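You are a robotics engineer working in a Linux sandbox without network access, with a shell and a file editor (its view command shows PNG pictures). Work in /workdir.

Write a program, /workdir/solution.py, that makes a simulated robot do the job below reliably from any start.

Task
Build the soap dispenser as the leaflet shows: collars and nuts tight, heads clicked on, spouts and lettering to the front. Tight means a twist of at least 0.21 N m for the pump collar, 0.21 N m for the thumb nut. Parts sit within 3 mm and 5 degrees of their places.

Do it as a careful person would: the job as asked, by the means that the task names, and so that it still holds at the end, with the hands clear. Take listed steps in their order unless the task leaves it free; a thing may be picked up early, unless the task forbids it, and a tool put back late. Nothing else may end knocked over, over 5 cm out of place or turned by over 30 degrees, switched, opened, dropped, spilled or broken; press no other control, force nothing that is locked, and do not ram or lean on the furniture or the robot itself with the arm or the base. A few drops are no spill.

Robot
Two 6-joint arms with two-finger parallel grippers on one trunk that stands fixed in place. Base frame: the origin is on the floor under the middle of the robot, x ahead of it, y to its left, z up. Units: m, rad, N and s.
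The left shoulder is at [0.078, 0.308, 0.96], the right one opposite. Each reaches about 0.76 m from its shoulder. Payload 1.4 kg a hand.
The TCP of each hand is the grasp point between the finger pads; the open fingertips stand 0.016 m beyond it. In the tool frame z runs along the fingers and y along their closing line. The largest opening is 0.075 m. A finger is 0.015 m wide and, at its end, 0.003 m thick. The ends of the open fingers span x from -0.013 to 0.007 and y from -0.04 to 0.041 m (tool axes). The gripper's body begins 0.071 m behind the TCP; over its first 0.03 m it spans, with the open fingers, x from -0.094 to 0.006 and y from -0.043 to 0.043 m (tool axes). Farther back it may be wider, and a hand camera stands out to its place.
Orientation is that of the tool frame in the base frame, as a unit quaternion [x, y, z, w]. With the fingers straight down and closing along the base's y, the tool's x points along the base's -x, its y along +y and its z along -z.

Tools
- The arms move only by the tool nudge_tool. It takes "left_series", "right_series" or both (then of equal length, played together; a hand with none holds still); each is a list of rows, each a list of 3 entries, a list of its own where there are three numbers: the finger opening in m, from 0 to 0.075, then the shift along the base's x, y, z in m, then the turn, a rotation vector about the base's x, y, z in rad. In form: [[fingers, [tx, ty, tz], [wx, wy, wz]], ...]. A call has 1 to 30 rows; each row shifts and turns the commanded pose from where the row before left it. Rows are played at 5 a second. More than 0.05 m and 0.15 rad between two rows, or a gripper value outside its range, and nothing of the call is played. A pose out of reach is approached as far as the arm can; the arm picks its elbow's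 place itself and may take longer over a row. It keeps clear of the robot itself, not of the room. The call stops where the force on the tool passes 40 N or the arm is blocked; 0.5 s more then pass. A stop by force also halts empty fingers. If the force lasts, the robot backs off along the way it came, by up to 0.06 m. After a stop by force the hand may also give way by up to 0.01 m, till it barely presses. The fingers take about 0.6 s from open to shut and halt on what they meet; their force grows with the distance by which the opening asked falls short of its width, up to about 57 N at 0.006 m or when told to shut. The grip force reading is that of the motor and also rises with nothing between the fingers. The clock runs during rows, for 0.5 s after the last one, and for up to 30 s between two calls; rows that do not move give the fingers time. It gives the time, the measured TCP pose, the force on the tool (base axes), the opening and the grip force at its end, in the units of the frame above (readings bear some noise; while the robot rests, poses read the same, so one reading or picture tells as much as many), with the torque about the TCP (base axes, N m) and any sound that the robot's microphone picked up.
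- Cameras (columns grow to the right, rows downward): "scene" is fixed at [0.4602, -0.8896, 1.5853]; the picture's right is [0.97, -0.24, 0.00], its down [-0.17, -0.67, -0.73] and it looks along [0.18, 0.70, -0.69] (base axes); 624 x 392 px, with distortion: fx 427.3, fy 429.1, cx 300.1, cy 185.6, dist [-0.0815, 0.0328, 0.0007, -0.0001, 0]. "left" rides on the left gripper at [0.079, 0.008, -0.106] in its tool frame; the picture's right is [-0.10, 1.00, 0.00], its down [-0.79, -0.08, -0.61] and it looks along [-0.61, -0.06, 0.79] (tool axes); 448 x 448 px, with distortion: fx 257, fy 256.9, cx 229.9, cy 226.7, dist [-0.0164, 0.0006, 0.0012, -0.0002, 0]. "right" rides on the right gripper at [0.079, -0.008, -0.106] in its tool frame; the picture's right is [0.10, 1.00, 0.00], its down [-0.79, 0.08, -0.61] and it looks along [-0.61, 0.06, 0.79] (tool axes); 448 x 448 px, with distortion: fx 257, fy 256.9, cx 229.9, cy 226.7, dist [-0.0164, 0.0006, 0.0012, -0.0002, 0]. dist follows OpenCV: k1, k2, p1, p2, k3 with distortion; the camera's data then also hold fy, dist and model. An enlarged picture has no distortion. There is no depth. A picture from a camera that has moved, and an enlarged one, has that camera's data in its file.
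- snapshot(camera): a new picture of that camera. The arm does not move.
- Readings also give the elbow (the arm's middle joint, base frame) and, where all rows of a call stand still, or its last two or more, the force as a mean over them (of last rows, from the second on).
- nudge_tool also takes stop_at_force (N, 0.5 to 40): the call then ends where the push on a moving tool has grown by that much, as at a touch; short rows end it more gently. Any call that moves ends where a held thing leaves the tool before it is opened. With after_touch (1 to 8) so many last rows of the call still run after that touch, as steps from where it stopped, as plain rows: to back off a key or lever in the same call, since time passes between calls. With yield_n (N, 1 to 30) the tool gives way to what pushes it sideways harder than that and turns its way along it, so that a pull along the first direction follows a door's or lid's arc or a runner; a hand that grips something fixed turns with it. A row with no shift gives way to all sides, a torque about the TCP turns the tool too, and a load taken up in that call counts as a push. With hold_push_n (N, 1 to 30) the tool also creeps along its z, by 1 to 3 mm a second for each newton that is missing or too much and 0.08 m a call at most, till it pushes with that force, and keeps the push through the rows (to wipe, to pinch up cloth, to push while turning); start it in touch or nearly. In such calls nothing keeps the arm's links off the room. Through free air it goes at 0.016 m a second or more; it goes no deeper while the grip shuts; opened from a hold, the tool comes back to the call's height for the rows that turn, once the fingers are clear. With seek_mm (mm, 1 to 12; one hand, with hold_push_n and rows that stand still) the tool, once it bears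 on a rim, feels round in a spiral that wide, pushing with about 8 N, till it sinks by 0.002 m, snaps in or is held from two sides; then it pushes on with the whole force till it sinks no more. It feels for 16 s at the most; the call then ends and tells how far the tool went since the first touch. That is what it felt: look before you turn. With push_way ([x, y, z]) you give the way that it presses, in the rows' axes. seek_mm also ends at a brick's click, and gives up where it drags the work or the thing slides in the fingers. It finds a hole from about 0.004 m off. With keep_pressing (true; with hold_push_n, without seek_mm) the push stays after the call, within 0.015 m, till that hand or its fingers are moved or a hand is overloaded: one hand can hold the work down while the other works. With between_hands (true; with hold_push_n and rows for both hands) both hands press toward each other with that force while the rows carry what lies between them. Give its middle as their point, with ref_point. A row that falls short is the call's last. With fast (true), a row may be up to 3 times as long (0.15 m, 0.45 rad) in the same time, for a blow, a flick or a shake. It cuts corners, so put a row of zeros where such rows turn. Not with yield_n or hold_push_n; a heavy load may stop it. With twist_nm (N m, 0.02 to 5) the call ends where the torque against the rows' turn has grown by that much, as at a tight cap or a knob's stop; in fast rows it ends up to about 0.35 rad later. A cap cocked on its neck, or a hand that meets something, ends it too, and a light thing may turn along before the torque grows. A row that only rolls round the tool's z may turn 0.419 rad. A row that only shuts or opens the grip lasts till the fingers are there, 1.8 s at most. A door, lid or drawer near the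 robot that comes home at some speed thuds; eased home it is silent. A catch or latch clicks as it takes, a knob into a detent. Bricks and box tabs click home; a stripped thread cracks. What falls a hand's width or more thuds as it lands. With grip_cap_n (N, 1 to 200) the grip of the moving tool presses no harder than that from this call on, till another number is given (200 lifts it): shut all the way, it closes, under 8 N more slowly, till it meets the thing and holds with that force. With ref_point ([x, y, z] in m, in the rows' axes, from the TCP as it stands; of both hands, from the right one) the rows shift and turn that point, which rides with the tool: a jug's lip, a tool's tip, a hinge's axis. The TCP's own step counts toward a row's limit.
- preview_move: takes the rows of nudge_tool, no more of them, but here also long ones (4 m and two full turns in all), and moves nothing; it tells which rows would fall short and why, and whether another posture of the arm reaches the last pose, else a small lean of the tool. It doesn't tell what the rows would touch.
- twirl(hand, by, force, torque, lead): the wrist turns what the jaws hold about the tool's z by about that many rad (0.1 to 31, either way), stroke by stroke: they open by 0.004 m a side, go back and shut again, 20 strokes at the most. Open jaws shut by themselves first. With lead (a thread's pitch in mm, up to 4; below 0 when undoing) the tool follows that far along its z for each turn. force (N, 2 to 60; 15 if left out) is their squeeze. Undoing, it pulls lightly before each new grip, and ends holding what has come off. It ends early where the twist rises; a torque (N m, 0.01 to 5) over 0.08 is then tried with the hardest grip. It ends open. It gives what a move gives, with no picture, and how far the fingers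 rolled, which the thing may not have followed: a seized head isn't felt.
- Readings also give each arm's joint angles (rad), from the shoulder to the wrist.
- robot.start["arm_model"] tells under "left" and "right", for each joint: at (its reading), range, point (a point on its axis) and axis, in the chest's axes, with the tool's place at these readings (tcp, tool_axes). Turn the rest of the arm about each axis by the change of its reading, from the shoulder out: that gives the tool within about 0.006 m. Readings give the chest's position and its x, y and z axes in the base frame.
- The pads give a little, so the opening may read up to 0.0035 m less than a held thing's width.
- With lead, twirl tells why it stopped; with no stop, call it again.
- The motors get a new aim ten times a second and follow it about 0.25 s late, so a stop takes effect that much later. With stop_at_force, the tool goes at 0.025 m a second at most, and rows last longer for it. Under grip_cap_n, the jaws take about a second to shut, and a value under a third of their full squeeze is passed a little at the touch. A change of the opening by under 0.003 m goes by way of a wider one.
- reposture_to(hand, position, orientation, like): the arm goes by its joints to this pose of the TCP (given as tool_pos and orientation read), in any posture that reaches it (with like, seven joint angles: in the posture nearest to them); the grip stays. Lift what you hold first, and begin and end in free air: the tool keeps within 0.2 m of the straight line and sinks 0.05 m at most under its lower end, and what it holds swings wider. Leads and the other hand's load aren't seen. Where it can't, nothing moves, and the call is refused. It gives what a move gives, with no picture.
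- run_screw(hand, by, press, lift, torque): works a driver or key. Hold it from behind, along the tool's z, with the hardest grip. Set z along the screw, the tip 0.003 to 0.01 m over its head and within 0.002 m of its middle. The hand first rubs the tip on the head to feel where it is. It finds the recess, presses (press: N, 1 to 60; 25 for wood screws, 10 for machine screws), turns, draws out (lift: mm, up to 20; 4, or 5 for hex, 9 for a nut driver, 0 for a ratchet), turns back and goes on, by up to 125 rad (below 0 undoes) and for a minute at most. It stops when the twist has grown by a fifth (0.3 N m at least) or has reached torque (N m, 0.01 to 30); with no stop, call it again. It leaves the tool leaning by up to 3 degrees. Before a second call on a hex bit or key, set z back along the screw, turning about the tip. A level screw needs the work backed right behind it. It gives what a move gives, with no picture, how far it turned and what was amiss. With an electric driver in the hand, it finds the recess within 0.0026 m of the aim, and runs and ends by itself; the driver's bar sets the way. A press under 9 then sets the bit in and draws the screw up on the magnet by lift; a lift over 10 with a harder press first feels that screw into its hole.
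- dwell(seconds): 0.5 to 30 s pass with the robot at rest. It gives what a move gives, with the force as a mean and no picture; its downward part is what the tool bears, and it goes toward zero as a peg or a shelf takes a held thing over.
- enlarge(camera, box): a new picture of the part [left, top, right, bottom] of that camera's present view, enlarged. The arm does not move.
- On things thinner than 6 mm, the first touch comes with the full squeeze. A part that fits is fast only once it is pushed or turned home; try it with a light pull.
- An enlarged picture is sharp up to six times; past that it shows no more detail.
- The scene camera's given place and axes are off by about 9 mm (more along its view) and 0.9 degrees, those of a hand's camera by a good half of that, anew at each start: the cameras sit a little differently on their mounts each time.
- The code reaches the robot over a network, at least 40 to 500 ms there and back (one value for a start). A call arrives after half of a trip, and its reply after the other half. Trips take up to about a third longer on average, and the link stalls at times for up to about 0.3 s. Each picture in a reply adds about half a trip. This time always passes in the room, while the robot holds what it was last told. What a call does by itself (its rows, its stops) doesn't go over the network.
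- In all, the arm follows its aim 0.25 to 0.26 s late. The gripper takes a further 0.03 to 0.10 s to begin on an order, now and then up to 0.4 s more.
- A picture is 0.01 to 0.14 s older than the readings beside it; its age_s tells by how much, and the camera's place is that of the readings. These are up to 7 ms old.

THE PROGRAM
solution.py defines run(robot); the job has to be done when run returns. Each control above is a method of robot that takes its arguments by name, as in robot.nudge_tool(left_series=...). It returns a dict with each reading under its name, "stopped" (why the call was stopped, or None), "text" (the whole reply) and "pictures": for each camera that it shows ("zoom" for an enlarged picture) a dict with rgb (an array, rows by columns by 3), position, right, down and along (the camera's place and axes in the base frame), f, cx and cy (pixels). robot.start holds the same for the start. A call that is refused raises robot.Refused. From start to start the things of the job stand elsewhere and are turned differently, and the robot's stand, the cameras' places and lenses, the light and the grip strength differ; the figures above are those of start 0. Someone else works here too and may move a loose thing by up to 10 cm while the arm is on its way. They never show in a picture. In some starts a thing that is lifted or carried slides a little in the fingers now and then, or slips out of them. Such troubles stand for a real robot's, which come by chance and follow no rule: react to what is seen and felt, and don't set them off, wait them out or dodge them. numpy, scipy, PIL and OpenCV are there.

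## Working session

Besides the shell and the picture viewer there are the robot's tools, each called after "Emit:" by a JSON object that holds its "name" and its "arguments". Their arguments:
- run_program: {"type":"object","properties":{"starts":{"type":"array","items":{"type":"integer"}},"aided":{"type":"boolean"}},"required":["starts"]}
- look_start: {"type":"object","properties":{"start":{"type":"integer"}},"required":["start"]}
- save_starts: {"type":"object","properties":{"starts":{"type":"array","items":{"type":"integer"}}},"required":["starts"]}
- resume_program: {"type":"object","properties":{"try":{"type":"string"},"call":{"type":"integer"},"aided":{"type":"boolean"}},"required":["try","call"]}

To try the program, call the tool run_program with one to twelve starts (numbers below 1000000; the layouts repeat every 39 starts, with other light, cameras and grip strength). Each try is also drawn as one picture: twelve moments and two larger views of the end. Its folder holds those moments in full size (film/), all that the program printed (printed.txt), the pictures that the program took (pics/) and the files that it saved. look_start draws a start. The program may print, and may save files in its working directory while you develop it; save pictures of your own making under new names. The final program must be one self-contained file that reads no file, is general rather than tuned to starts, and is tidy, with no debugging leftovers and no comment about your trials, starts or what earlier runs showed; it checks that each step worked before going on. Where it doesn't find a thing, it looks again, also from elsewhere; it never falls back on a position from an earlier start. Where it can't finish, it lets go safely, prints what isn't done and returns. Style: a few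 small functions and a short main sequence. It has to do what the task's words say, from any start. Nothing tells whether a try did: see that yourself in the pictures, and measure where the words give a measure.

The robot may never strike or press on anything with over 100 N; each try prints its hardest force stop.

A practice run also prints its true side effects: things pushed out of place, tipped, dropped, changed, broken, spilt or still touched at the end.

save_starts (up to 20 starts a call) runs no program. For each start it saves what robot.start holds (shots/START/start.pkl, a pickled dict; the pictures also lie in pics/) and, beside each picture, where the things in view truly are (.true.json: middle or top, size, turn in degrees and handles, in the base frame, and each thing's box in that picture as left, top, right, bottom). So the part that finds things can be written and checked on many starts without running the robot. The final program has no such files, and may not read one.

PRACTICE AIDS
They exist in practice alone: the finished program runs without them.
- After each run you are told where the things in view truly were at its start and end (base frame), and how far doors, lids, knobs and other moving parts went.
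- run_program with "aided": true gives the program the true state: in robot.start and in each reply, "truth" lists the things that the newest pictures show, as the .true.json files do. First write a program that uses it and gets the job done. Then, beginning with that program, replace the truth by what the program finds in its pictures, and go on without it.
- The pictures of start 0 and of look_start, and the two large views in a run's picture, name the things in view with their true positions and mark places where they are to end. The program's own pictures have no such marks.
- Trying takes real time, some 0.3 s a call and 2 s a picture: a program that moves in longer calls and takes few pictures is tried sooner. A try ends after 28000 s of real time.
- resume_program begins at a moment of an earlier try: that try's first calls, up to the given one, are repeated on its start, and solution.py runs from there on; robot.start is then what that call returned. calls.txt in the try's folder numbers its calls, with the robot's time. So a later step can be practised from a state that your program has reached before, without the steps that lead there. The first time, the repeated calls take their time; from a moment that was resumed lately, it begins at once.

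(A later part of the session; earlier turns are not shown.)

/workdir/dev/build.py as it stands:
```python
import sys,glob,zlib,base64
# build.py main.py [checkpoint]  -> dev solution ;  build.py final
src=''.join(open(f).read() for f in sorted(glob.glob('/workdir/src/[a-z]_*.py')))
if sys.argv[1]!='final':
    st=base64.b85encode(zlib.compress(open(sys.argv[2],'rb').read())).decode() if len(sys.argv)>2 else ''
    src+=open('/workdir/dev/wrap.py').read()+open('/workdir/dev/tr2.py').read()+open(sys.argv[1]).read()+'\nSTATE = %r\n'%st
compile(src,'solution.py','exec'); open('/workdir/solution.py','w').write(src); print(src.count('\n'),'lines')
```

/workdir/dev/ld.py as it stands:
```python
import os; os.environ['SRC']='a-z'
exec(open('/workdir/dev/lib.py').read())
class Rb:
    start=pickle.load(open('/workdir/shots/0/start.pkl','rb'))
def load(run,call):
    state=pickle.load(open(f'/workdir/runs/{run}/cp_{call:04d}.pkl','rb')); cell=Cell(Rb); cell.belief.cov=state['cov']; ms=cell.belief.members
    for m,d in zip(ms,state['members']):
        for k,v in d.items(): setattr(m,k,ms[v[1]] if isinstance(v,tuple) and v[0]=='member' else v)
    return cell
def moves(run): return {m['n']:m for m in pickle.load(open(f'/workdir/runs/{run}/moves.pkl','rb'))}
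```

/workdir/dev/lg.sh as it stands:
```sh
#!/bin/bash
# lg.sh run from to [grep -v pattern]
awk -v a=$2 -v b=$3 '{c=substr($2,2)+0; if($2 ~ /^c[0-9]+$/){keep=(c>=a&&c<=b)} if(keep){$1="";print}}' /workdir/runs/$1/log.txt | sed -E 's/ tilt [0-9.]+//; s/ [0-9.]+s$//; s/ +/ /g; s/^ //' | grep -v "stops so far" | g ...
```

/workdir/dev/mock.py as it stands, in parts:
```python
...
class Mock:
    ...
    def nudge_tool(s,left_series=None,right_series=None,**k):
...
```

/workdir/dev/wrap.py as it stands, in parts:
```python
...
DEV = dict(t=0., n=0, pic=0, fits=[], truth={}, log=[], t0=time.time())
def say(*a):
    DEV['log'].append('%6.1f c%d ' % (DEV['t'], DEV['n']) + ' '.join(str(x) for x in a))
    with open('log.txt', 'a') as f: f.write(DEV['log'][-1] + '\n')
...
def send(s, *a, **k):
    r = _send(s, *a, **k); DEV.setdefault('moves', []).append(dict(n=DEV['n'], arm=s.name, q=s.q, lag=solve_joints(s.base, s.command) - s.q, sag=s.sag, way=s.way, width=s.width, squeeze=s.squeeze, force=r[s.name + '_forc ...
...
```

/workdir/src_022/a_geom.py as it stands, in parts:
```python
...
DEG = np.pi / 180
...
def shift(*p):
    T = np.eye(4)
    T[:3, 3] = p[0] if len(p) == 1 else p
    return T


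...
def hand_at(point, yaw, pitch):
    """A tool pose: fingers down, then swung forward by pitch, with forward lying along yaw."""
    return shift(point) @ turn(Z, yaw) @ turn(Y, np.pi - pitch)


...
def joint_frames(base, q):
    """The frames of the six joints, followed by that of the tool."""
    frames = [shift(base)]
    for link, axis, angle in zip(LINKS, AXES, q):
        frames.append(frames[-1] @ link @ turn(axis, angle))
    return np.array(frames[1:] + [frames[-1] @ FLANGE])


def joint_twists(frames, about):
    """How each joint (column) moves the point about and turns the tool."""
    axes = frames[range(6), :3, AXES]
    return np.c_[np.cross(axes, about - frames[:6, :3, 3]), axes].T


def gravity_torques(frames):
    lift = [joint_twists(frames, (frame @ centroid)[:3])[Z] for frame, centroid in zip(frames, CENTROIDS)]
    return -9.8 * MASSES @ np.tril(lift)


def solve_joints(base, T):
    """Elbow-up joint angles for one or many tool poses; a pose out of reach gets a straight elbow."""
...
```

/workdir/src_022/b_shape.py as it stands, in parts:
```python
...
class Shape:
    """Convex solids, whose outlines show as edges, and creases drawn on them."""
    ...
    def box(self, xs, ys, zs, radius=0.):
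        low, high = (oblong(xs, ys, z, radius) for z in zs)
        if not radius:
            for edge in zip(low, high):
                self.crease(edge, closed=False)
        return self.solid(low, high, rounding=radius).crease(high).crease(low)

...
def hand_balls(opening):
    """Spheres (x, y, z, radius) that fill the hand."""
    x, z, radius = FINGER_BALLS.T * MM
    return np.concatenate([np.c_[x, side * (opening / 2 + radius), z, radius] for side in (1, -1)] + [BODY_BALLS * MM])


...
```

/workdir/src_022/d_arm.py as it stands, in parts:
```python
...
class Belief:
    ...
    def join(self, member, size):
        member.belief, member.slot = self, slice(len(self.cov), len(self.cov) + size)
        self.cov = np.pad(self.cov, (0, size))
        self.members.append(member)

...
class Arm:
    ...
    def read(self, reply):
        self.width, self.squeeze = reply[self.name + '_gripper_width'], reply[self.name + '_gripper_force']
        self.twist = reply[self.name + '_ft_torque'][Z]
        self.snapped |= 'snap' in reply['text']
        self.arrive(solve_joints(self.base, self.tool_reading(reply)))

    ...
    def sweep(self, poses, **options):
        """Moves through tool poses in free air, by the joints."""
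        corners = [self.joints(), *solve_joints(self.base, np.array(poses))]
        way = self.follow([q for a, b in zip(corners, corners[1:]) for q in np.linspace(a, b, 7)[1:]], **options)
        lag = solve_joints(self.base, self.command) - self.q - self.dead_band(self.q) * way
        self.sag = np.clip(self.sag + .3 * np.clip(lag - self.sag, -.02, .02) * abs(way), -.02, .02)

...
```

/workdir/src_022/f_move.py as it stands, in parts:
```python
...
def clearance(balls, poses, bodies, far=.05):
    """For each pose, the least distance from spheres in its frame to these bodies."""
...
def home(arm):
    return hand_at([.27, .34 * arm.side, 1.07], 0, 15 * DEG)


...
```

```bash
cd /workdir && cat > dev/ftlag.py <<'EOF'
exec(open('/workdir/dev/ld.py').read())
for run in ('022_start49','022_start46','022_start42'):
  M=moves(run)
  for name in ('left','right'):
    base=np.array([.06,.3 if name=='left' else -.3,.96]); L=[];Tq=[];G=[];N=[]
    for n,m in M.items():
        if m['arm']!=name or m['held']: continue
        F=joint_frames(base,m['q']); J=joint_twists(F,F[-1][:3,3]); tau=J.T@np.r_[m['force'],m['torque']]
        L.append(m['lag']);Tq.append(tau);G.append(gravity_torques(F));N.append(n)
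    L,Tq,G,N=map(np.array,(L,Tq,G,N))
    out=[]
    for j in range(6):
        A=np.c_[Tq[:,j],G[:,j],np.ones(len(L))]; w=np.ones(len(L))
        for _ in range(5):
            c=np.linalg.lstsq(A*w[:,None],L[:,j]*w,rcond=None)[0]; r=L[:,j]-A@c; w=1/np.sqrt(1+(r/.002)**2)
        out.append('J%d K=%.1f g=%.1f c=%.1f mad=%.2f'%(j+1,-1/c[0],c[1]*1e3,c[2]*1e3,np.median(abs(r))*1.48e3))
    print(run,name,len(L),' | '.join(out))
EOF
python3 dev/ftlag.py; cat runs/023_start43/log.txt | cut -c1-220 | head -40
```

```text
022_start49 left 224 J1 K=97.2 g=0.0 c=2.5 mad=4.65 | J2 K=-120.0 g=0.7 c=-8.9 mad=17.33 | J3 K=193.7 g=-8.4 c=48.5 mad=12.33 | J4 K=-424.0 g=-1.1 c=-0.8 mad=9.29 | J5 K=52.6 g=-21.2 c=-1.1 mad=9.56 | J6 K=24.9 g=0.0 c=-0.3 mad=9.36
022_start49 right 288 J1 K=135.8 g=0.0 c=3.4 mad=4.33 | J2 K=482.9 g=1.3 c=-11.4 mad=24.08 | J3 K=110.5 g=-8.7 c=40.0 mad=7.17 | J4 K=-149.6 g=-9.0 c=3.2 mad=8.79 | J5 K=78.6 g=3.5 c=-1.3 mad=8.91 | J6 K=14.6 g=0.0 c=-4.9 mad=7.13
022_start46 left 278 J1 K=81.2 g=0.0 c=-4.0 mad=6.52 | J2 K=-598.8 g=0.7 c=-16.4 mad=20.88 | J3 K=229.9 g=-4.3 c=30.9 mad=13.36 | J4 K=-5619.5 g=-4.8 c=1.1 mad=14.06 | J5 K=51.1 g=-2.2 c=0.0 mad=8.19 | J6 K=22.2 g=0.0 c=5.0 mad=12.30
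022_start46 right 264 J1 K=72.2 g=0.0 c=-2.5 mad=4.84 | J2 K=-138.0 g=1.2 c=-9.4 mad=18.92 | J3 K=154.1 g=0.3 c=-9.5 mad=11.19 | J4 K=-189.7 g=-8.4 c=7.8 mad=13.12 | J5 K=59.4 g=-4.8 c=2.8 mad=9.12 | J6 K=17.5 g=0.0 c=-0.3 mad=8.63
022_start42 left 363 J1 K=87.9 g=0.0 c=-5.9 mad=8.58 | J2 K=-97.5 g=1.3 c=-3.3 mad=17.81 | J3 K=119.3 g=-7.7 c=-7.0 mad=30.64 | J4 K=981.0 g=-25.7 c=44.2 mad=25.43 | J5 K=131.5 g=-25.5 c=5.5 mad=11.68 | J6 K=21.5 g=0.0 c=-1.1 mad=8.54
022_start42 right 225 J1 K=74.8 g=0.0 c=3.8 mad=6.58 | J2 K=-62.6 g=0.7 c=-9.5 mad=9.62 | J3 K=115.1 g=6.6 c=-38.3 mad=9.36 | J4 K=3841.8 g=-4.4 c=3.8 mad=19.80 | J5 K=-150.1 g=-86.5 c=0.3 mad=7.98 | J6 K=18.7 g=-0.0 c=-7.5 mad=13.12
  10.8 c4 lags [[ -8.7 -12.5 -16.8 -15.5 -17.4 -13.6]
 [ -3.1   9.2  10.1  17.4  18.1  25.5]] mean [-5.9 -1.6 -3.3  1.   0.4  5.9]
  16.7 c7 lags [[ -2.2 -16.4  -5.3 -18.2 -20.3 -17.9]
 [  5.   -2.   16.5  19.   13.   18. ]] mean [ 1.4 -9.2  5.6  0.4 -3.7  0. ]
  22.7 c10 lags [[ -1.2   6.1 -25.  -15.4 -13.  -22.2]
 [  5.   15.8  11.5  11.5  18.6  13.7]] mean [ 1.9 10.9 -6.8 -2.   2.8 -4.2]
  26.3 c12 STOPPED stopped in row 1 (left hand): the force on the tool changed by as much as was asked; the commanded pose now lies on the row's line, as far along as the tool got
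  26.3 c12    > stopped in row 1 (left hand): the force on the tool changed by as much as was asked; the commanded pose now lies on the row's line, as far along as the tool got
  26.3 c12 the left arm was stopped: stopped in row 1 (left hand): the force on the tool changed by as much as was asked; the commanded pose now lies on the row's line, as far along as the tool got
  31.4 c15 lags [[ -5.5 -15.2  -5.7 -28.  -14.3  -9.6]
 [  9.2  10.9   6.   16.4   8.4  16.2]] mean [ 1.9 -2.2  0.1 -5.8 -3.   3.3]
  35.1 c17 lags [[-12.5   0.5 -29.9 -10.1  -6.8  -8.8]
 [  4.   10.5   2.6  23.7  12.7  10.1]] mean [ -4.2   5.5 -13.6   6.8   3.    0.6]
  36.4 c18 STOPPED stopped in row 1 (left hand): the force on the tool changed by as much as was asked; the commanded pose now lies on the row's line, as far along as the tool got
  36.4 c18    > stopped in row 1 (left hand): the force on the tool changed by as much as was asked; the commanded pose now lies on the row's line, as far along as the tool got
  36.4 c18 the left arm was stopped: stopped in row 1 (left hand): the force on the tool changed by as much as was asked; the commanded pose now lies on the row's line, as far along as the tool got
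  41.6 c21 lags [[-10.7  -2.8 -19.3 -15.2 -14.2 -12. ]
 [  1.9  13.5   5.1  16.5  19.7  25.7]] mean [-4.4  5.3 -7.1  0.6  2.8  6.9]
  45.3 c23 lags [[ -6.6  -6.9 -17.3 -15.1 -12.  -13.4]
 [  9.8   9.6  15.   18.6  14.5  11.4]] mean [ 1.6  1.3 -1.2  1.8  1.3 -1. ]
  46.7 c24 STOPPED stopped in row 1 (left hand): the force on the tool changed by as much as was asked; the commanded pose now lies on the row's line, as far along as the tool got
  46.7 c24    > stopped in row 1 (left hand): the force on the tool changed by as much as was asked; the commanded pose now lies on the row's line, as far along as the tool got
  46.7 c24 the left arm was stopped: stopped in row 1 (left hand): the force on the tool changed by as much as was asked; the commanded pose now lies on the row's line, as far along as the tool got
  52.0 c27 lags [[ -4.  -11.3  -1.  -26.7 -19.5 -16.4]
 [  7.1   8.5  18.1  10.7  15.2  21.3]] mean [ 1.5 -1.4  8.6 -8.  -2.1  2.5]
  55.8 c29 lags [[ -9.   -6.8 -21.  -11.3 -12.7 -10.2]
 [ -4.2  12.7   4.9  19.8  19.6  26.2]] mean [-6.6  3.  -8.1  4.3  3.5  8. ]
  55.8 c29 CHECKPOINT end
```

```bash
cd /workdir && cat > dev/m9.py <<'EOF'
def dev_main(cell,state):
    arm=cell.left; rb=arm.robot
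    def rock(a,n=3):
        q,lags=solve_joints(a.base,a.command),[]
        for step in (-.08,0)*n:
            a.send([q+step]*3); lags.append(solve_joints(a.base,a.command)-a.q)
        return np.array(lags)
    arm.sweep([home(arm)])
    l=rock(arm); say('lags',l*1e3,'mean',l.mean(0)*1e3)
    for k,T in enumerate((home(arm),home(arm)@shift(.03,.02,0),None)):
        arm.read(rb.nudge_tool(left_series=[[.07,[.02,-.01,.015],[.05,0,.05]]]*2))
        if T is None: T=joint_frames(arm.base,arm.q)[-1]
        r=rb.reposture_to(hand='left',position=T[:3,3].tolist(),orientation=Rotation.from_matrix(T[:3,:3]).as_quat().tolist(),like=list(DEV['last']['left_joint angles'])); arm.read(r); say(r['text'])
        arm.command=T; say('lag after',(solve_joints(arm.base,T)-arm.q)*1e3)
        l=rock(arm); say('lags',l*1e3,'mean',l.mean(0)*1e3)
EOF
python3 dev/build.py dev/m9.py
```

```text
2147 lines
```

Emit:
{"name": "run_program", "arguments": {"starts": [43]}}

```text
start 43: the program ran to its end; ended at 55 s after 31 calls; force stops 0; side effects: none; picture: runs/024_start43/film.png
truly, at the start (base frame, m): dispenser bracket middle [0.413, 0.017, 0.818], turned 80.0 degrees; shampoo plate middle [0.378, 0.325, 0.773], turned -90.0 degrees; shampoo refill middle [0.294, 0.134, 0.812], turned 28.0 degrees; pump insert middle [0.495, -0.223, 0.831], turned -90.0 degrees; conditioner plate middle [0.378, 0.235, 0.773], turned -90.0 degrees; conditioner refill middle [0.564, 0.261, 0.812], turned 61.0 degrees; pump insert middle [0.495, -0.285, 0.831], turned -90.0 degrees; body wash plate middle [0.378, 0.415, 0.773], turned -90.0 degrees; body wash refill middle [0.276, 0.528, 0.812], turned -97.0 degrees; pump insert middle [0.495, -0.347, 0.831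], turned -90.0 degrees; lock bar middle [0.303, 0.325, 0.77], turned -90.0 degrees; pump collar middle [0.428, -0.215, 0.766], turned -90.0 degrees; pump head middle [0.357, -0.215, 0.768], turned -90.0 degrees; pump collar middle [0.428, -0.285, 0.766], turned -90.0 degrees; pump head middle [0.357, -0.285, 0.768], turned -90.0 degrees; pump collar middle [0.428, -0.355, 0.766], turned -90.0 degrees
truly, at the end (base frame, m): dispenser bracket middle [0.413, 0.017, 0.818], turned 80.0 degrees; shampoo plate middle [0.378, 0.325, 0.773], turned -90.0 degrees; shampoo refill middle [0.294, 0.134, 0.812], turned 28.0 degrees; pump insert middle [0.495, -0.223, 0.831], turned -90.0 degrees; conditioner plate middle [0.378, 0.235, 0.773], turned -90.0 degrees; conditioner refill middle [0.564, 0.261, 0.812], turned 61.0 degrees; pump insert middle [0.495, -0.285, 0.831], turned -90.0 degrees; body wash plate middle [0.378, 0.415, 0.773], turned -90.0 degrees; body wash refill middle [0.276, 0.528, 0.812], turned -97.0 degrees; pump insert middle [0.495, -0.347, 0.831], turned -90.0 degrees; lock bar middle [0.303, 0.325, 0.77], turned -90.0 degrees; pump collar middle [0.428, -0.215, 0.766], turned -90.0 degrees; pump head middle [0.357, -0.215, 0.768], turned -90.0 degrees; pump collar middle [0.428, -0.285, 0.766], turned -90.0 degrees; pump head middle [0.357, -0.285, 0.768], turned -90.0 degrees; pump collar middle [0.428, -0.355, 0.766], turned -90.0 degrees
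t 55 calls 31 real 34
```

```bash
cd /workdir && grep -v "^left_\|^right_\|^chest" runs/024_start43/log.txt | cut -c1-200
```

```text
  15.1 c7 lags [[ -2.9  -5.5 -17.7 -19.5 -16.2 -21.8]
 [  7.6   3.2  13.1  17.7  12.3  15.7]
 [-10.3  -3.4 -18.6 -18.7 -17.9 -12.2]
 [  3.7   8.   15.5  11.5  17.4  16.8]
 [ -9.4 -15.4 -11.3 -11.6 -17.4 -11.1]
 [ -6.7   1.   13.7  19.9  18.5  27.1]] mean [-3.  -2.  -0.9 -0.1 -0.6  2.4]
  16.3 c8    > left hand out of reach, approached as far as the arm can: row 2 (row 2: joint 4 at its end (1 is at the shoulder); short by 0.006 m and 0.017 rad)
  17.4 c9 time: 17.4
  17.4 c9 lag after [  4.9 -11.6  17.5 -29.6 -36.7 -42.3]
  28.3 c15 lags [[-10.9  -4.5 -16.9 -17.9 -13.9 -10.9]
 [ -0.1  -0.   22.3   8.3  17.3  21.1]
 [-13.4  -5.9 -18.9 -12.5 -14.4  -8.5]
 [  5.4   5.4  17.8  12.3  13.1  20.1]
 [ -5.8  -4.9 -11.4 -20.2 -17.8 -15.3]
 [  5.1   0.5  27.1   3.8  13.6  14.4]] mean [-3.3 -1.6  3.3 -4.3 -0.4  3.5]
  29.5 c16    > left hand out of reach, approached as far as the arm can: row 2 (row 2: joint 4 at its end (1 is at the shoulder); short by 0.01 m and 0.017 rad)
  30.8 c17 time: 30.8
  30.8 c17 lag after [  4.8   0.8  18.8 -24.1 -38.8 -54.2]
  41.8 c23 lags [[-13.7  -5.7 -20.4 -16.   -9.4  -6. ]
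 [  2.8   7.7   4.7  17.9  14.6  18.1]
 [  1.7  -7.6 -21.9  -7.7 -18.8 -17.6]
 [ 19.3   9.8  10.5  15.9   9.3   2.1]
 [-17.7  -9.2 -16.3 -16.5 -10.   -3.9]
 [ -3.4   6.8   2.6  21.5  19.1  25.7]] mean [-1.8  0.3 -6.8  2.5  0.8  3.1]
  44.1 c25 time: 44.1
  44.1 c25 lag after [ -0.7  -0.4   0.3 -13.5 -15.6 -17.7]
  55.2 c31 lags [[-12.3  -6.6 -20.7 -16.3 -10.9 -11.1]
 [  5.5  12.    9.8  13.7  14.9  15.4]
 [ -8.8  -8.9  -7.  -25.5 -14.8 -15.7]
 [ -0.3   1.1  27.8   5.   14.6  21.2]
 [ -8.5  -8.  -16.  -15.3 -16.7 -15.5]
 [  1.6   7.3  12.1  16.2  16.1  19. ]] mean [-3.8 -0.5  1.  -3.7  0.5  2.2]
  55.2 c31 CHECKPOINT end
```

```bash
cd /workdir && cat > dev/shelf2.py <<'EOF'
exec(open('/workdir/dev/ld.py').read())
import re
out=pickle.load(open('runs/023_start43/prev.pkl','rb'))
rows=[]
for y,z,yaw,pitch,t in out:
    m=re.findall(r"row (\d+): ([^;]*);",t)
    body=[int(a) for a,b in m if 'body' in b]
    first=min([int(a) for a,b in m],default=None)
    if body and min(body)==first: rows.append((y,z,yaw,pitch,.36-.01*(first-1)))
print(len(out),len(rows)); print(out[3][-1][:400])
for name,sh in (('old',Shape().box((-100, 130), (-420, 420), (840, 895))),('A',Shape().box((-100, 160), (-450, 450), (740, 915))),('B',Shape().box((-100, 150), (-440, 440), (740, 915))),('C',Shape().box((-100, 170), (-450, 450), (740, 905),20))):
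    c=np.array([clearance(hand_balls(.05),hand_at([x,y,z],yaw*DEG,p*DEG)[None],[(sh,np.eye(4))],.2)[0] for y,z,yaw,p,x in rows])*1e3
    print(name,np.percentile(c,[0,10,50,90,100]).round())
    if name=='A':
        for r,cc in zip(rows,c): print(r,round(cc),end='; ')
        print()
EOF
python3 dev/shelf2.py
python3 - <<'EOF'
import json,glob
for k in range(20):
    T={}
    for c in('scene','left','right'):
        for t in json.load(open(f'/workdir/shots/{k}/pics/000_{c}.true.json'))['things']: T[t['name'],tuple(t['centre'])]=t
    ins=sorted([t for t in T.values() if 'insert' in t['name']],key=lambda t:t['centre'][1]); X,Y=ins[len(ins)//2]['centre'][:2]
    bar=[t for t in T.values() if 'lock' in t['name']][0]['centre']
    print(k,(X,Y),'bar local',round(bar[0]-X,3),round(bar[1]-Y,3),[(round(t['centre'][0]-X,2),round(t['centre'][1]-Y,2),'L' if t['tilt']>45 else '') for t in T.values() if 'refill' in t['name']])
EOF
```

```text
99 93
left hand would fall short: row 9, 10, 11, 12, 13, 14, 15, 16, 17, 18, 19, 20, 21, 22, 23 (row 9: the arm would meet the robot's body; short by 0.012 m and 0.0 rad; no clear posture reaches the last pose from here)
old [-37. -32.  19.  41.  50.]
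A [-67. -52. -17.   8.  15.]
(-0.12, 0.78, -75, 15, 0.21999999999999997) 7; (-0.12, 0.78, -75, 38, 0.22999999999999998) 10; (-0.12, 0.78, -35, 15, 0.25) -26; (-0.12, 0.78, -35, 38, 0.27999999999999997) -17; (-0.12, 0.78, 0, 15, 0.26) -37; (-0.12, 0.78, 0, 38, 0.31) -12; (-0.12, 0.78, 45, 15, 0.21999999999999997) -44; (-0.12, 0.85, -75, 15, 0.19999999999999998) -7; (-0.12, 0.85, -75, 38, 0.19999999999999998) -20; (-0.12, 0.85, -35, 15, 0.18999999999999997) -9; (-0.12, 0.85, -35, 38, 0.18999999999999997) -52; (-0.12, 0.85, 0, 15, 0.15999999999999998) -21; (-0.12, 0.85, 0, 38, 0.16999999999999998) -52; (-0.05, 0.78, -75, 15, 0.21999999999999997) 7; (-0.05, 0.78, -75, 38, 0.22999999999999998) 10; (-0.05, 0.78, -35, 15, 0.24) -36; (-0.05, 0.78, -35, 38, 0.27999999999999997) -17; (-0.05, 0.78, 0, 15, 0.26) -37; (-0.05, 0.78, 0, 38, 0.31) -12; (-0.05, 0.78, 45, 15, 0.22999999999999998) -34; (-0.05, 0.78, 45, 38, 0.27999999999999997) -2; (-0.05, 0.85, -75, 15, 0.19999999999999998) -7; (-0.05, 0.85, -75, 38, 0.19999999999999998) -20; (-0.05, 0.85, -35, 15, 0.18999999999999997) -9; (-0.05, 0.85, -35, 38, 0.18999999999999997) -52; (-0.05, 0.85, 0, 15, 0.15999999999999998) -21; (-0.05, 0.85, 0, 38, 0.16999999999999998) -52; (-0.05, 0.85, 45, 15, 0.18999999999999997) -13; (0.05, 0.78, -75, 15, 0.21999999999999997) 7; (0.05, 0.78, -75, 38, 0.22999999999999998) 10; (0.05, 0.78, -35, 15, 0.25) -26; (0.05, 0.78, -35, 38, 0.27999999999999997) -17; (0.05, 0.78, 0, 15, 0.25) -47; (0.05, 0.78, 0, 38, 0.31) -12; (0.05, 0.78, 45, 15, 0.22999999999999998) -34; (0.05, 0.78, 45, 38, 0.27999999999999997) -2; (0.05, 0.85, -75, 15, 0.19999999999999998) -7; (0.05, 0.85, -75, 38, 0.19999999999999998) -20; (0.05, 0.85, -35, 15, 0.18999999999999997) -9; (0.05, 0.85, -35, 38, 0.18999999999999997) -52; (0.05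, 0.85, 0, 15, 0.15999999999999998) -21; (0.05, 0.85, 0, 38, 0.16999999999999998) -52; (0.05, 0.85, 45, 15, 0.18999999999999997) -13; (0.15, 0.78, -75, 15, 0.21999999999999997) 7; (0.15, 0.78, -75, 38, 0.22999999999999998) 10; (0.15, 0.78, -35, 15, 0.24) -36; (0.15, 0.78, -35, 38, 0.27999999999999997) -17; (0.15, 0.78, 0, 15, 0.24) -57; (0.15, 0.78, 0, 38, 0.31) -12; (0.15, 0.78, 45, 15, 0.21999999999999997) -44; (0.15, 0.78, 45, 38, 0.27999999999999997) -2; (0.15, 0.85, -75, 15, 0.19999999999999998) -7; (0.15, 0.85, -75, 38, 0.19999999999999998) -20; (0.15, 0.85, -35, 15, 0.18999999999999997) -9; (0.15, 0.85, -35, 38, 0.21999999999999997) -52; (0.15, 0.85, 0, 15, 0.15999999999999998) -21; (0.15, 0.85, 0, 38, 0.16999999999999998) -52; (0.15, 0.85, 45, 15, 0.18999999999999997) -13; (0.15, 0.85, 45, 38, 0.19999999999999998) -52; (0.3, 0.78, -75, 15, 0.21999999999999997) 7; (0.3, 0.78, -75, 38, 0.22999999999999998) 10; (0.3, 0.78, -35, 15, 0.22999999999999998) -46; (0.3, 0.78, -35, 38, 0.27999999999999997) -17; (0.3, 0.78, 0, 15, 0.22999999999999998) -67; (0.3, 0.78, 0, 38, 0.31) -12; (0.3, 0.78, 45, 15, 0.22999999999999998) -34; (0.3, 0.78, 45, 38, 0.27999999999999997) -2; (0.3, 0.78, 90, 15, 0.21999999999999997) 14; (0.3, 0.85, -75, 15, 0.19999999999999998) -7; (0.3, 0.85, -75, 38, 0.19999999999999998) -20; (0.3, 0.85, -35, 15, 0.18999999999999997) -9; (0.3, 0.85, -35, 38, 0.19999999999999998) -52; (0.3, 0.85, 0, 15, 0.25) -1; (0.3, 0.85, 0, 38, 0.25) -52; (0.3, 0.85, 45, 15, 0.18999999999999997) -13; (0.3, 0.85, 45, 38, 0.19999999999999998) -52; (0.3, 0.85, 90, 15, 0.19999999999999998) -5; (0.45, 0.78, -75, 15, 0.21999999999999997) 13; (0.45, 0.78, -35, 15, 0.21) 8; (0.45, 0.78, -35, 38, 0.22999999999999998) 0; (0.45, 0.78, 0, 15, 0.18) -24; (0.45, 0.78, 0, 38, 0.21) -31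; (0.45, 0.78, 45, 15, 0.22999999999999998) -34; (0.45, 0.78, 45, 38, 0.27999999999999997) -2; (0.45, 0.78, 90, 15, 0.21999999999999997) 15; (0.45, 0.78, 90, 38, 0.21999999999999997) 14; (0.45, 0.85, -35, 15, 0.18999999999999997) -9; (0.45, 0.85, -35, 38, 0.18999999999999997) -21; (0.45, 0.85, 0, 15, 0.15999999999999998) -21; (0.45, 0.85, 0, 38, 0.16999999999999998) -31; (0.45, 0.85, 45, 15, 0.18) -1; (0.45, 0.85, 45, 38, 0.21) -52; (0.45, 0.85, 90, 38, 0.13999999999999999) -44; 
B [-57. -52.  -7.  18.  25.]
C [-61. -46. -24.   0.   9.]
0 (0.645, -0.385) bar local -0.158 0.632 [(-0.22, 0.36, ''), (0.0, 0.66, ''), (0.11, 0.53, 'L')]
1 (0.545, -0.385) bar local -0.192 0.61 [(0.1, 0.63, ''), (0.07, 0.53, ''), (-0.06, 0.39, 'L')]
2 (0.495, -0.385) bar local -0.192 0.61 [(0.07, 0.55, 'L'), (0.0, 0.81, ''), (-0.17, 0.42, '')]
3 (0.595, -0.335) bar local -0.185 0.612 [(0.0, 0.85, 'L'), (0.09, 0.72, 'L'), (-0.06, 0.55, '')]
4 (0.495, -0.285) bar local -0.192 0.61 [(-0.2, 0.42, ''), (0.07, 0.55, ''), (-0.22, 0.81, '')]
5 (0.545, -0.335) bar local -0.202 0.643 [(0.11, 0.48, ''), (0.06, 0.58, ''), (-0.21, 0.4, '')]
6 (0.645, -0.385) bar local -0.192 0.61 [(-0.2, 0.23, ''), (-0.11, 0.82, ''), (0.11, 0.58, '')]
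7 (0.645, -0.285) bar local -0.192 0.61 [(0.03, 0.8, ''), (0.1, 0.51, ''), (0.12, 0.66, '')]
8 (0.545, -0.235) bar local -0.194 0.618 [(-0.08, 0.42, ''), (0.07, 0.66, ''), (-0.04, 0.7, '')]
9 (0.545, -0.285) bar local -0.192 0.61 [(-0.0, 0.58, ''), (-0.16, 0.8, ''), (0.1, 0.48, '')]
10 (0.595, -0.385) bar local -0.192 0.61 [(-0.05, 0.57, ''), (0.1, 0.73, ''), (0.06, 0.63, '')]
11 (0.595, -0.385) bar local -0.198 0.617 [(-0.17, 0.33, ''), (-0.06, 0.82, 'L'), (0.1, 0.55, '')]
12 (0.495, -0.385) bar local -0.192 0.61 [(0.09, 0.6, 'L'), (0.09, 0.67, 'L'), (-0.22, 0.35, '')]
13 (0.645, -0.335) bar local -0.198 0.635 [(-0.19, 0.43, ''), (0.1, 0.54, ''), (-0.07, 0.69, '')]
14 (0.545, -0.335) bar local -0.192 0.604 [(0.08, 0.69, ''), (0.08, 0.53, ''), (0.09, 0.8, '')]
15 (0.545, -0.235) bar local -0.192 0.61 [(-0.02, 0.73, ''), (-0.25, 0.7, ''), (-0.22, 0.36, '')]
16 (0.645, -0.435) bar local -0.203 0.621 [(0.08, 0.57, ''), (-0.07, 0.68, ''), (0.07, 0.7, '')]
17 (0.495, -0.435) bar local -0.192 0.61 [(0.02, 0.85, 'L'), (-0.06, 0.42, ''), (-0.19, 0.4, '')]
18 (0.495, -0.435) bar local -0.192 0.61 [(0.01, 0.84, ''), (0.09, 0.57, ''), (-0.22, 0.42, '')]
19 (0.595, -0.285) bar local -0.161 0.624 [(-0.04, 0.84, 'L'), (0.09, 0.56, ''), (0.12, 0.72, 'L')]
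```

```bash
cd /workdir && dev/lg.sh 022_start46 598 640 | head -70; grep -h "FAILED" runs/022_*/log.txt | cut -c1-150
```

```text
c603 sink 5.1 2 False 5 moved (1.23 -1.22 -1.09 | 0.00 0.16 -0.13) F [-4.0, -3.4, 5.7] T [-0.02, 0.11, -0.01]
c604 fit l purple refill OK sc 0.42 tint 1.00 n 106 sur 1.2 moved (1.14 0.95 -0.02 | -0.01 0.02 -0.09) truth [-3.1 -9.5 0.7]
c604 fit l insert 2 BAD none moved (0.00 0.00 0.00 | 0.00 0.00 0.00) truth [-4. -9.7 -1.3]
c605 fit r purple refill OK sc 0.43 tint 1.00 n 103 sur 2.4 moved (-0.48 -0.80 -0.93 | -0.08 0.21 0.04) truth [-2.8 -9.7 0.6]
c605 fit r insert 2 OK sc 0.37 tint 0.59 n 54 sur 0.1 moved (-0.11 -0.09 0.14 | -0.03 0.04 0.01) truth [-2.7 -8.8 -0.1]
c605 SEAT insert 2 True (1.7 1.4 0.3 | 0.5 -0.0 -0.2) sd [1.9 1.9 0.4] true [431. 16. 837.] yaw -52
c605 let_go right
c607 grip 25.4 -> 25.2 0N
c610 fit r purple refill OK sc 0.37 tint 1.00 n 115 sur 3.2 moved (-1.04 1.96 0.54 | 0.15 -0.01 0.22) truth [-3.2 -9.1 0.7]
c610 fit r insert 2 OK sc 0.35 tint 1.00 n 104 sur 0.7 moved (-0.08 -0.02 0.37 | -0.06 -0.11 -0.02) truth [-3.1 -8.8 1. ]
c610 SEAT insert 2 True (-0.0 0.0 0.3 | -0.1 -0.1 -0.0) sd [0.5 0.5 0.5] true [429. 16. 836.] yaw -52
c610 CHECKPOINT insert 2
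c610 plan insert 3 right w13 z125 yaw -1 pitch 45 slack 1.00 -> yaw 37 pitch 45 slack 0.85 final
c610 pick right insert 3
c612 fit r insert 3 OK sc 0.42 tint 0.96 n 233 sur 2.4 moved (-3.92 -1.59 -1.58 | -0.19 -0.01 0.55) truth [-12.8 -13.9 -0.1]
c614 fit r insert 3 OK sc 0.35 tint 1.00 n 231 sur 1.3 moved (0.82 1.19 -0.27 | -0.01 -0.18 0.54) truth [-12.1 -13. -0.1]
c615 trim 1 (-1.13 1.07 -2.12 | 0.07 -0.36 0.50) -> (0.31 0.13 1.21 | -0.04 -0.81 0.50)
c616 grip 0.0 -> 0.0 41N
c616 TROUBLE in pick lost sight of the insert 3
c616 FAILED insert 3 : lost sight of the insert 3
c616 recover
c616 withdraw left
c618 grip 67.3 -> 67.0 0N
c618 withdraw right
c620 grip 12.0 -> 11.9 0N
c624 discover r insert 3 sc 0.38 tint 0.97 n 70 sur 0.6 (635.2 -360.1 761.9 | -0.3 1.6 -0.8) truth [-16.4 -12.4 -0.1]
c624 plan insert 3 right w13 z125 yaw -1 pitch 44 slack 0.95 -> yaw 37 pitch 45 slack 0.85 final
c624 pick right insert 3
c626 fit r insert 3 OK sc 0.42 tint 1.00 n 228 sur 1.0 moved (1.48 -1.04 -0.16 | -0.05 -0.82 0.63) truth [-14.1 -13.4 -0.1]
c628 fit r insert 3 OK sc 0.35 tint 1.00 n 226 sur 2.0 moved (1.02 -0.00 -0.89 | -0.02 -0.15 0.97) truth [-12.9 -13.4 -0.2]
c629 trim 1 (1.24 0.05 -1.89 | -0.15 -0.21 0.81) -> (0.39 -0.36 -0.47 | -0.02 -0.08 0.86)
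c630 grip 0.0 -> 11.8 60N
c632 fit r insert 3 OK sc 0.36 tint 0.85 n 218 sur 0.7 moved (1.36 1.03 -0.10 | 0.53 -0.79 0.08) truth [-12.2 -12.7 -0.7]
c632 enter right
c634 fit r insert 3 OK sc 0.44 tint 1.00 n 220 sur 0.9 moved (0.05 -0.15 0.07 | 0.14 -0.17 0.10) truth [-4.4 -8.9 1. ]
c634 post_observer right
c636 fit l bracket OK sc 0.37 tint 0.96 n 367 sur 3.2 moved (-1.79 -1.43 -0.41 | -0.07 -0.05 0.01) truth [-2.9 -9.3 1.2]
c636 fit l orange refill OK sc 0.37 tint 0.68 n 53 sur 0.6 moved (0.14 0.05 -0.03 | 0.00 0.03 0.12) truth [-4.5 -8.9 0.3]
c636 fit l insert 3 OK sc 0.18 tint 1.00 n 68 sur 0.4 moved (0.40 0.21 -0.13 | -0.08 0.10 0.02) truth [-4.2 -8.8 1.9]
c637 fit r bracket OK sc 0.43 tint 1.00 n 189 sur 0.4 moved (-0.56 -0.25 -0.33 | -0.05 0.06 0.08) truth [-3. -9.4 1.2]
c637 fit r orange refill OK sc 0.54 tint 1.00 n 64 sur 2.8 moved (0.55 -0.36 0.21 | 0.01 0.05 0.22) truth [-4.3 -9.2 0.3]
c637 fit r insert 3 OK sc 0.45 tint 0.89 n 186 sur 1.0 moved (0.08 -0.08 0.04 | 0.02 -0.06 0.03) truth [-4.5 -8.5 1.7]
c637 SEAT insert 3 True (-0.9 0.6 129.4 | -0.2 0.1 -0.5) sd [0.4 0.5 0.5] true [421. -50. 964.] yaw -80
 996.7 c597 FAILED collar 1 : lost sight of the collar 1
1005.7 c603 FAILED collar 1 : no grip brings the collar 1 to its place
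1013.5 c607 FAILED collar 1 : no grip brings the collar 1 to its place
1020.6 c611 FAILED collar 1 : no grip brings the collar 1 to its place
1027.7 c615 FAILED collar 1 : no grip brings the collar 1 to its place
1034.8 c619 FAILED collar 1 : no grip brings the collar 1 to its place
1041.8 c623 FAILED collar 1 : no grip brings the collar 1 to its place
 585.1 c315 FAILED purple refill : the fingers do not get around the purple refill
 614.4 c330 FAILED purple refill : the left arm was stopped: stopped in row 18 (left hand): the arm was blocked; the commanded pose is now the measure
 630.3 c338 FAILED purple refill : the left arm was stopped: stopped in row 2 (left hand): the arm was blocked; the commanded pose is now the measured
 641.7 c344 FAILED purple refill : the left arm was stopped: stopped in row 3 (left hand): the arm was blocked; the commanded pose is now the measured
 670.5 c361 FAILED purple refill : the left arm was stopped: stopped in row 4 (left hand): the force on the tool passed its limit at 40 N (the reading
1401.0 c827 FAILED collar 1 : lost sight of the collar 1
 285.1 c112 FAILED make_room : the left arm was stopped: out of reach
 296.9 c119 FAILED make_room : lost sight of the bracket
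 351.5 c143 FAILED make_room : the fingers do not get around the bracket
1570.4 c905 FAILED green refill : the green refill does not go into its seat
1918.8 c1122 FAILED collar 1 : the fingers do not get around the collar 1
2141.2 c1234 FAILED collar 2 : the fingers do not get around the collar 2
2248.8 c1300 FAILED collar 2 : the fingers do not get around the collar 2
2402.3 c1373 FAILED collar 3 : the fingers do not get around the collar 3
2500.7 c1443 FAILED collar 3 : the collar 3 sticks 13 mm above its seat
2697.8 c1541 FAILED lock bar : the left arm was stopped: stopped in row 5 (left hand): the held thing left the tool; the commanded pose is now the mea
 547.7 c290 FAILED purple refill : the fingers do not get around the purple refill
 698.9 c395 FAILED purple refill : the purple refill sticks 12 mm above its seat
1052.0 c616 FAILED insert 3 : lost sight of the insert 3
1679.8 c934 FAILED collar 3 : the right arm was stopped: stopped in row 1 (right hand): the held thing left the tool; the commanded pose is now the me
1125.5 c738 FAILED collar 2 : the fingers do not get around the collar 2
 255.2 c112 FAILED orange plate : no grip brings the orange plate to its place
 260.4 c116 FAILED orange plate : no grip brings the orange plate to its place
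 264.4 c120 FAILED orange plate : no grip brings the orange plate to its place
 268.4 c124 FAILED orange plate : no grip brings the orange plate to its place
 272.3 c128 FAILED orange plate : no grip brings the orange plate to its place
 276.1 c132 FAILED orange plate : no grip brings the orange plate to its place
 280.2 c136 FAILED orange plate : no grip brings the orange plate to its place
```

```bash
cd /workdir && dev/lg.sh 022_start46 880 975 " fit |SEAT" 170 | head -80
```

```text
c880 trim 0 (0.32 -0.11 -0.50 | 0.92 -0.61 -0.01)
c883 sink 7.5 4 True 3 moved (-2.06 -0.30 -8.25 | -0.59 0.85 0.14) F [-3.4, -2.6, 0.4] T [0.01, 0.0, 0.02]
c883 push_home
c888 sink 6.7 2 False 5 moved (-0.08 1.70 -1.77 | 0.01 0.23 0.15) F [-6.3, -3.4, 4.6] T [0.02, -0.01, 0.02]
c890 let_go right
c892 grip 44.2 -> 44.4 0N
c895 screw_down collar 3
c901 trim 2 (0.30 2.69 -0.96 | 0.51 -0.15 -0.48) -> (-0.55 0.61 -0.26 | -0.53 -0.07 -0.48)
c902 grip 0.0 -> 30.3 8N
c903 stroke right 21 miss (0.22 -0.85 -1.29 | 0.06 -0.17 -0.77) F [-5.9, -5.9, 0.0] T [0.03, 0.02, 0.11]
c905 grip 45.0 -> 45.7 0N
c907 trim 0 (-1.57 0.13 0.09 | 0.45 0.09 -0.17)
c908 grip 0.0 -> 30.8 9N
c909 stroke right 21 miss (1.62 -1.45 -0.02 | -0.16 -0.55 -0.46) F [-6.1, -5.3, 0.0] T [0.02, 0.06, 0.08]
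c911 grip 45.0 -> 44.8 0N
c913 trim 0 (-0.26 -0.11 -0.30 | 0.56 -0.13 -0.17)
c914 grip 0.0 -> 30.4 8N
c915 stroke right 21 miss (1.12 -1.79 -0.42 | -0.20 -0.24 -0.35) F [-5.3, -5.3, -0.2] T [0.07, 0.03, 0.11]
c917 grip 45.0 -> 45.1 0N
c919 trim 0 (0.20 -0.15 0.13 | 0.57 -0.39 -0.06)
c920 grip 0.0 -> 31.1 9N
c921 stroke right 21 miss (0.77 -0.88 -0.08 | 0.05 -0.19 -0.67) F [-5.8, -5.0, 0.6] T [0.03, 0.02, 0.09]
c923 grip 45.0 -> 44.7 0N
c925 trim 0 (0.62 -0.08 -0.18 | 0.39 -0.33 -0.11)
c926 grip 0.0 -> 30.0 7N
c927 stroke right 21 miss (0.65 -1.41 -0.57 | -0.26 -0.24 -0.43) F [-4.2, -5.6, -0.4] T [0.08, 0.05, 0.1]
c929 grip 45.0 -> 44.6 0N
c931 trim 0 (0.34 0.45 -0.69 | 0.26 -0.32 -0.25)
c932 grip 0.0 -> 31.1 13N
c933 stroke right 21 miss (-2.33 8.22 -2.00 | 1.78 0.65 -0.02) F [-5.3, -6.8, 1.2] T [0.08, 0.03, 0.07]
c934 STOPPED stopped in row 1 (right hand): the held thing left the tool; the commanded pose is now the measured one
c934 > stopped in row 1 (right hand): the held thing left the tool; the commanded pose is now the measured one
c934 TROUBLE in screw_down the right arm was stopped: stopped in row 1 (right hand): the held thing left the tool; the commanded pose is now the measured one
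c934 FAILED collar 3 : the right arm was stopped: stopped in row 1 (right hand): the held thing left the tool; the commanded pose is now the measured one
c934 recover
c934 withdraw left
c936 grip 57.1 -> 57.4 0N
c936 withdraw right
c938 grip 12.2 -> 12.0 0N
c940 screw_down collar 3
c951 trim 6 (3.48 1.05 1.63 | 0.32 -0.19 0.74) -> (-0.29 -0.32 -0.83 | -2.05 3.95 0.28)
c952 grip 0.0 -> 31.0 12N
c953 stroke right 21 miss (2.65 -3.03 1.77 | -0.49 -0.62 -1.45) F [-6.0, -5.0, 0.7] T [0.1, -0.03, 0.21]
c955 grip 45.0 -> 45.3 0N
c957 grip 0.0 -> 29.3 60N
c961 TIGHTEN True 0.155 5 (0.91 -1.42 0.80 | -0.29 -0.06 -7.03) F [3.8, 1.1, 0.2] T [0.0, 0.15, 0.63]
c963 grip 45.0 -> 45.2 0N
c965 CHECKPOINT collar 3
c965 plan lock bar left w46 z6 yaw 89 pitch 22 slack 0.48 -> yaw -97 pitch 22 slack 0.52 final
c965 pick left lock bar
c973 trim 3 (-1.04 3.33 -1.99 | 0.11 0.13 0.73) -> (-0.42 -0.21 -0.43 | -1.49 -0.36 1.11)
c974 grip 0.0 -> 45.6 60N
```

```bash
cd /workdir && for r in 49 46 43; do grep -E "screw_down|stroke|TIGHTEN|SEAT" runs/022_start$r/log.txt | awk '/screw_down/{printf "\n%s %s %s: ",$2,$4,$5; on=1; next} /stroke/{on=1; n=$5; t=$NF; gsub(/\]/,"",t); printf "[%s t%s",n,t; s=1; next} /TIGHTEN/{printf " T:%s/%s",$4,$6; next} /SEAT/{if(s){match($0,/\(.*\|/); split(substr($0,RSTART+1,RLENGTH-2),a," "); printf " h%s]",a[3]; s=0}}' | sed -E 's/(\[[^]]*\]){1}((\[[^]]*\]){6,})((\[[^]]*\]){4})$/\1...\4/' | cut -c1-260; done
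```

```text
c668 collar 1: [19 t0.11 h8.6][19 t0.1 h7.1][19 t0.12 h5.7][19 t0.09 h4.1][19 t0.07 h2.8][19 t0.08 h1.3][19 t0.36 T:True/3 h1.4]
c787 collar 2: [21 t0.11 h8.3][21 t0.09 h6.6][21 t0.12 h5.0][21 t0.09 h3.4][21 t0.13 h1.7][21 t0.23 T:True/6 h0.7]
c877 collar 3: [21 t0.07 h8.5][21 t0.11 h6.9][21 t0.1 h5.3][21 t0.1 h3.7][21 t0.08 h2.0][21 t0.17 T:True/5 h1.0]
c1069 nut 1: [21 t0.1 h6.6]...[21 t0.09 h1.7][21 t0.07 h0.9][21 t0.08 T:False/7 h0.2][21 t0.16 T:True/9 h-0.0]
c1202 nut 2: [21 t0.1 h6.4]...[21 t0.11 h1.4][21 t0.06 h0.7][21 t0.06 T:False/7 h-0.0][21 t0.25 T:True/6 h-0.4]

c710 collar 1: [21 t0.14 h8.5][21 t0.13 h6.9][21 t0.05 h5.4][21 t0.11 h3.7][21 t0.1 h2.0][21 t0.01 T:True/6 h1.3]
c802 collar 2: [21 t0.09 h8.3][21 t0.12 h6.7][21 t0.12 h5.0][21 t0.07 h3.4][21 t0.08 h1.7][21 t0.14 T:True/4 h1.2]
c895 collar 3: [21 t0.11 h8.4][21 t0.08 h6.7][21 t0.11 h5.2][21 t0.09 h3.5][21 t0.1 h1.9][21 t0.07
c934 in screw_down: 
c940 collar 3: [21 t0.21 T:True/5 h0.9]
c1111 nut 1: [21 t0.07 h6.7]...[21 t0.08 h1.7][21 t0.12 h1.0][21 t0.09 T:False/7 h0.4][21 t0.18 T:True/3 h0.4]
c1235 nut 2: [21 t0.1 h6.2]...[21 t0.06 h1.4][21 t0.08 h0.7][21 t0.04 T:False/7 h-0.0][21 t0.16 T:True/10 h-0.5]

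c1162 collar 1: [21 t0.1 h8.7][21 t0.11 h7.1][21 t0.11 h5.3][21 t0.12 h3.7][21 t0.09 h2.1][21 t0.25 T:True/4 h1.3]
c1289 collar 2: 
c1300 in screw_down: 
c1306 collar 2: [21 t0.08 h8.8][21 t0.09 h7.0][21 t0.1 h5.5][21 t0.08 h3.8][21 t0.11 h2.0][21 t0.18 T:True/4 h1.3]
c1480 collar 3: [21 t0.08 h8.7][21 t0.06 h7.0][21 t0.09 h5.4][21 t0.11 h3.8][21 t0.11 h2.1][21 t0.25 T:True/3 h0.9]
c1662 nut 1: [21 t0.09 h6.7]...[21 t0.07 h1.8][21 t0.11 h1.1][21 t0.09 T:False/7 h0.4][21 t0.2 T:True/6 h-0.2]
c1793 nut 2: [21 t0.09 h6.6]...[21 t0.04 h1.7][21 t0.08 h1.0][21 t0.05 T:False/7 h0.3][21 t0.12 T:True/6 h-0.3]
```

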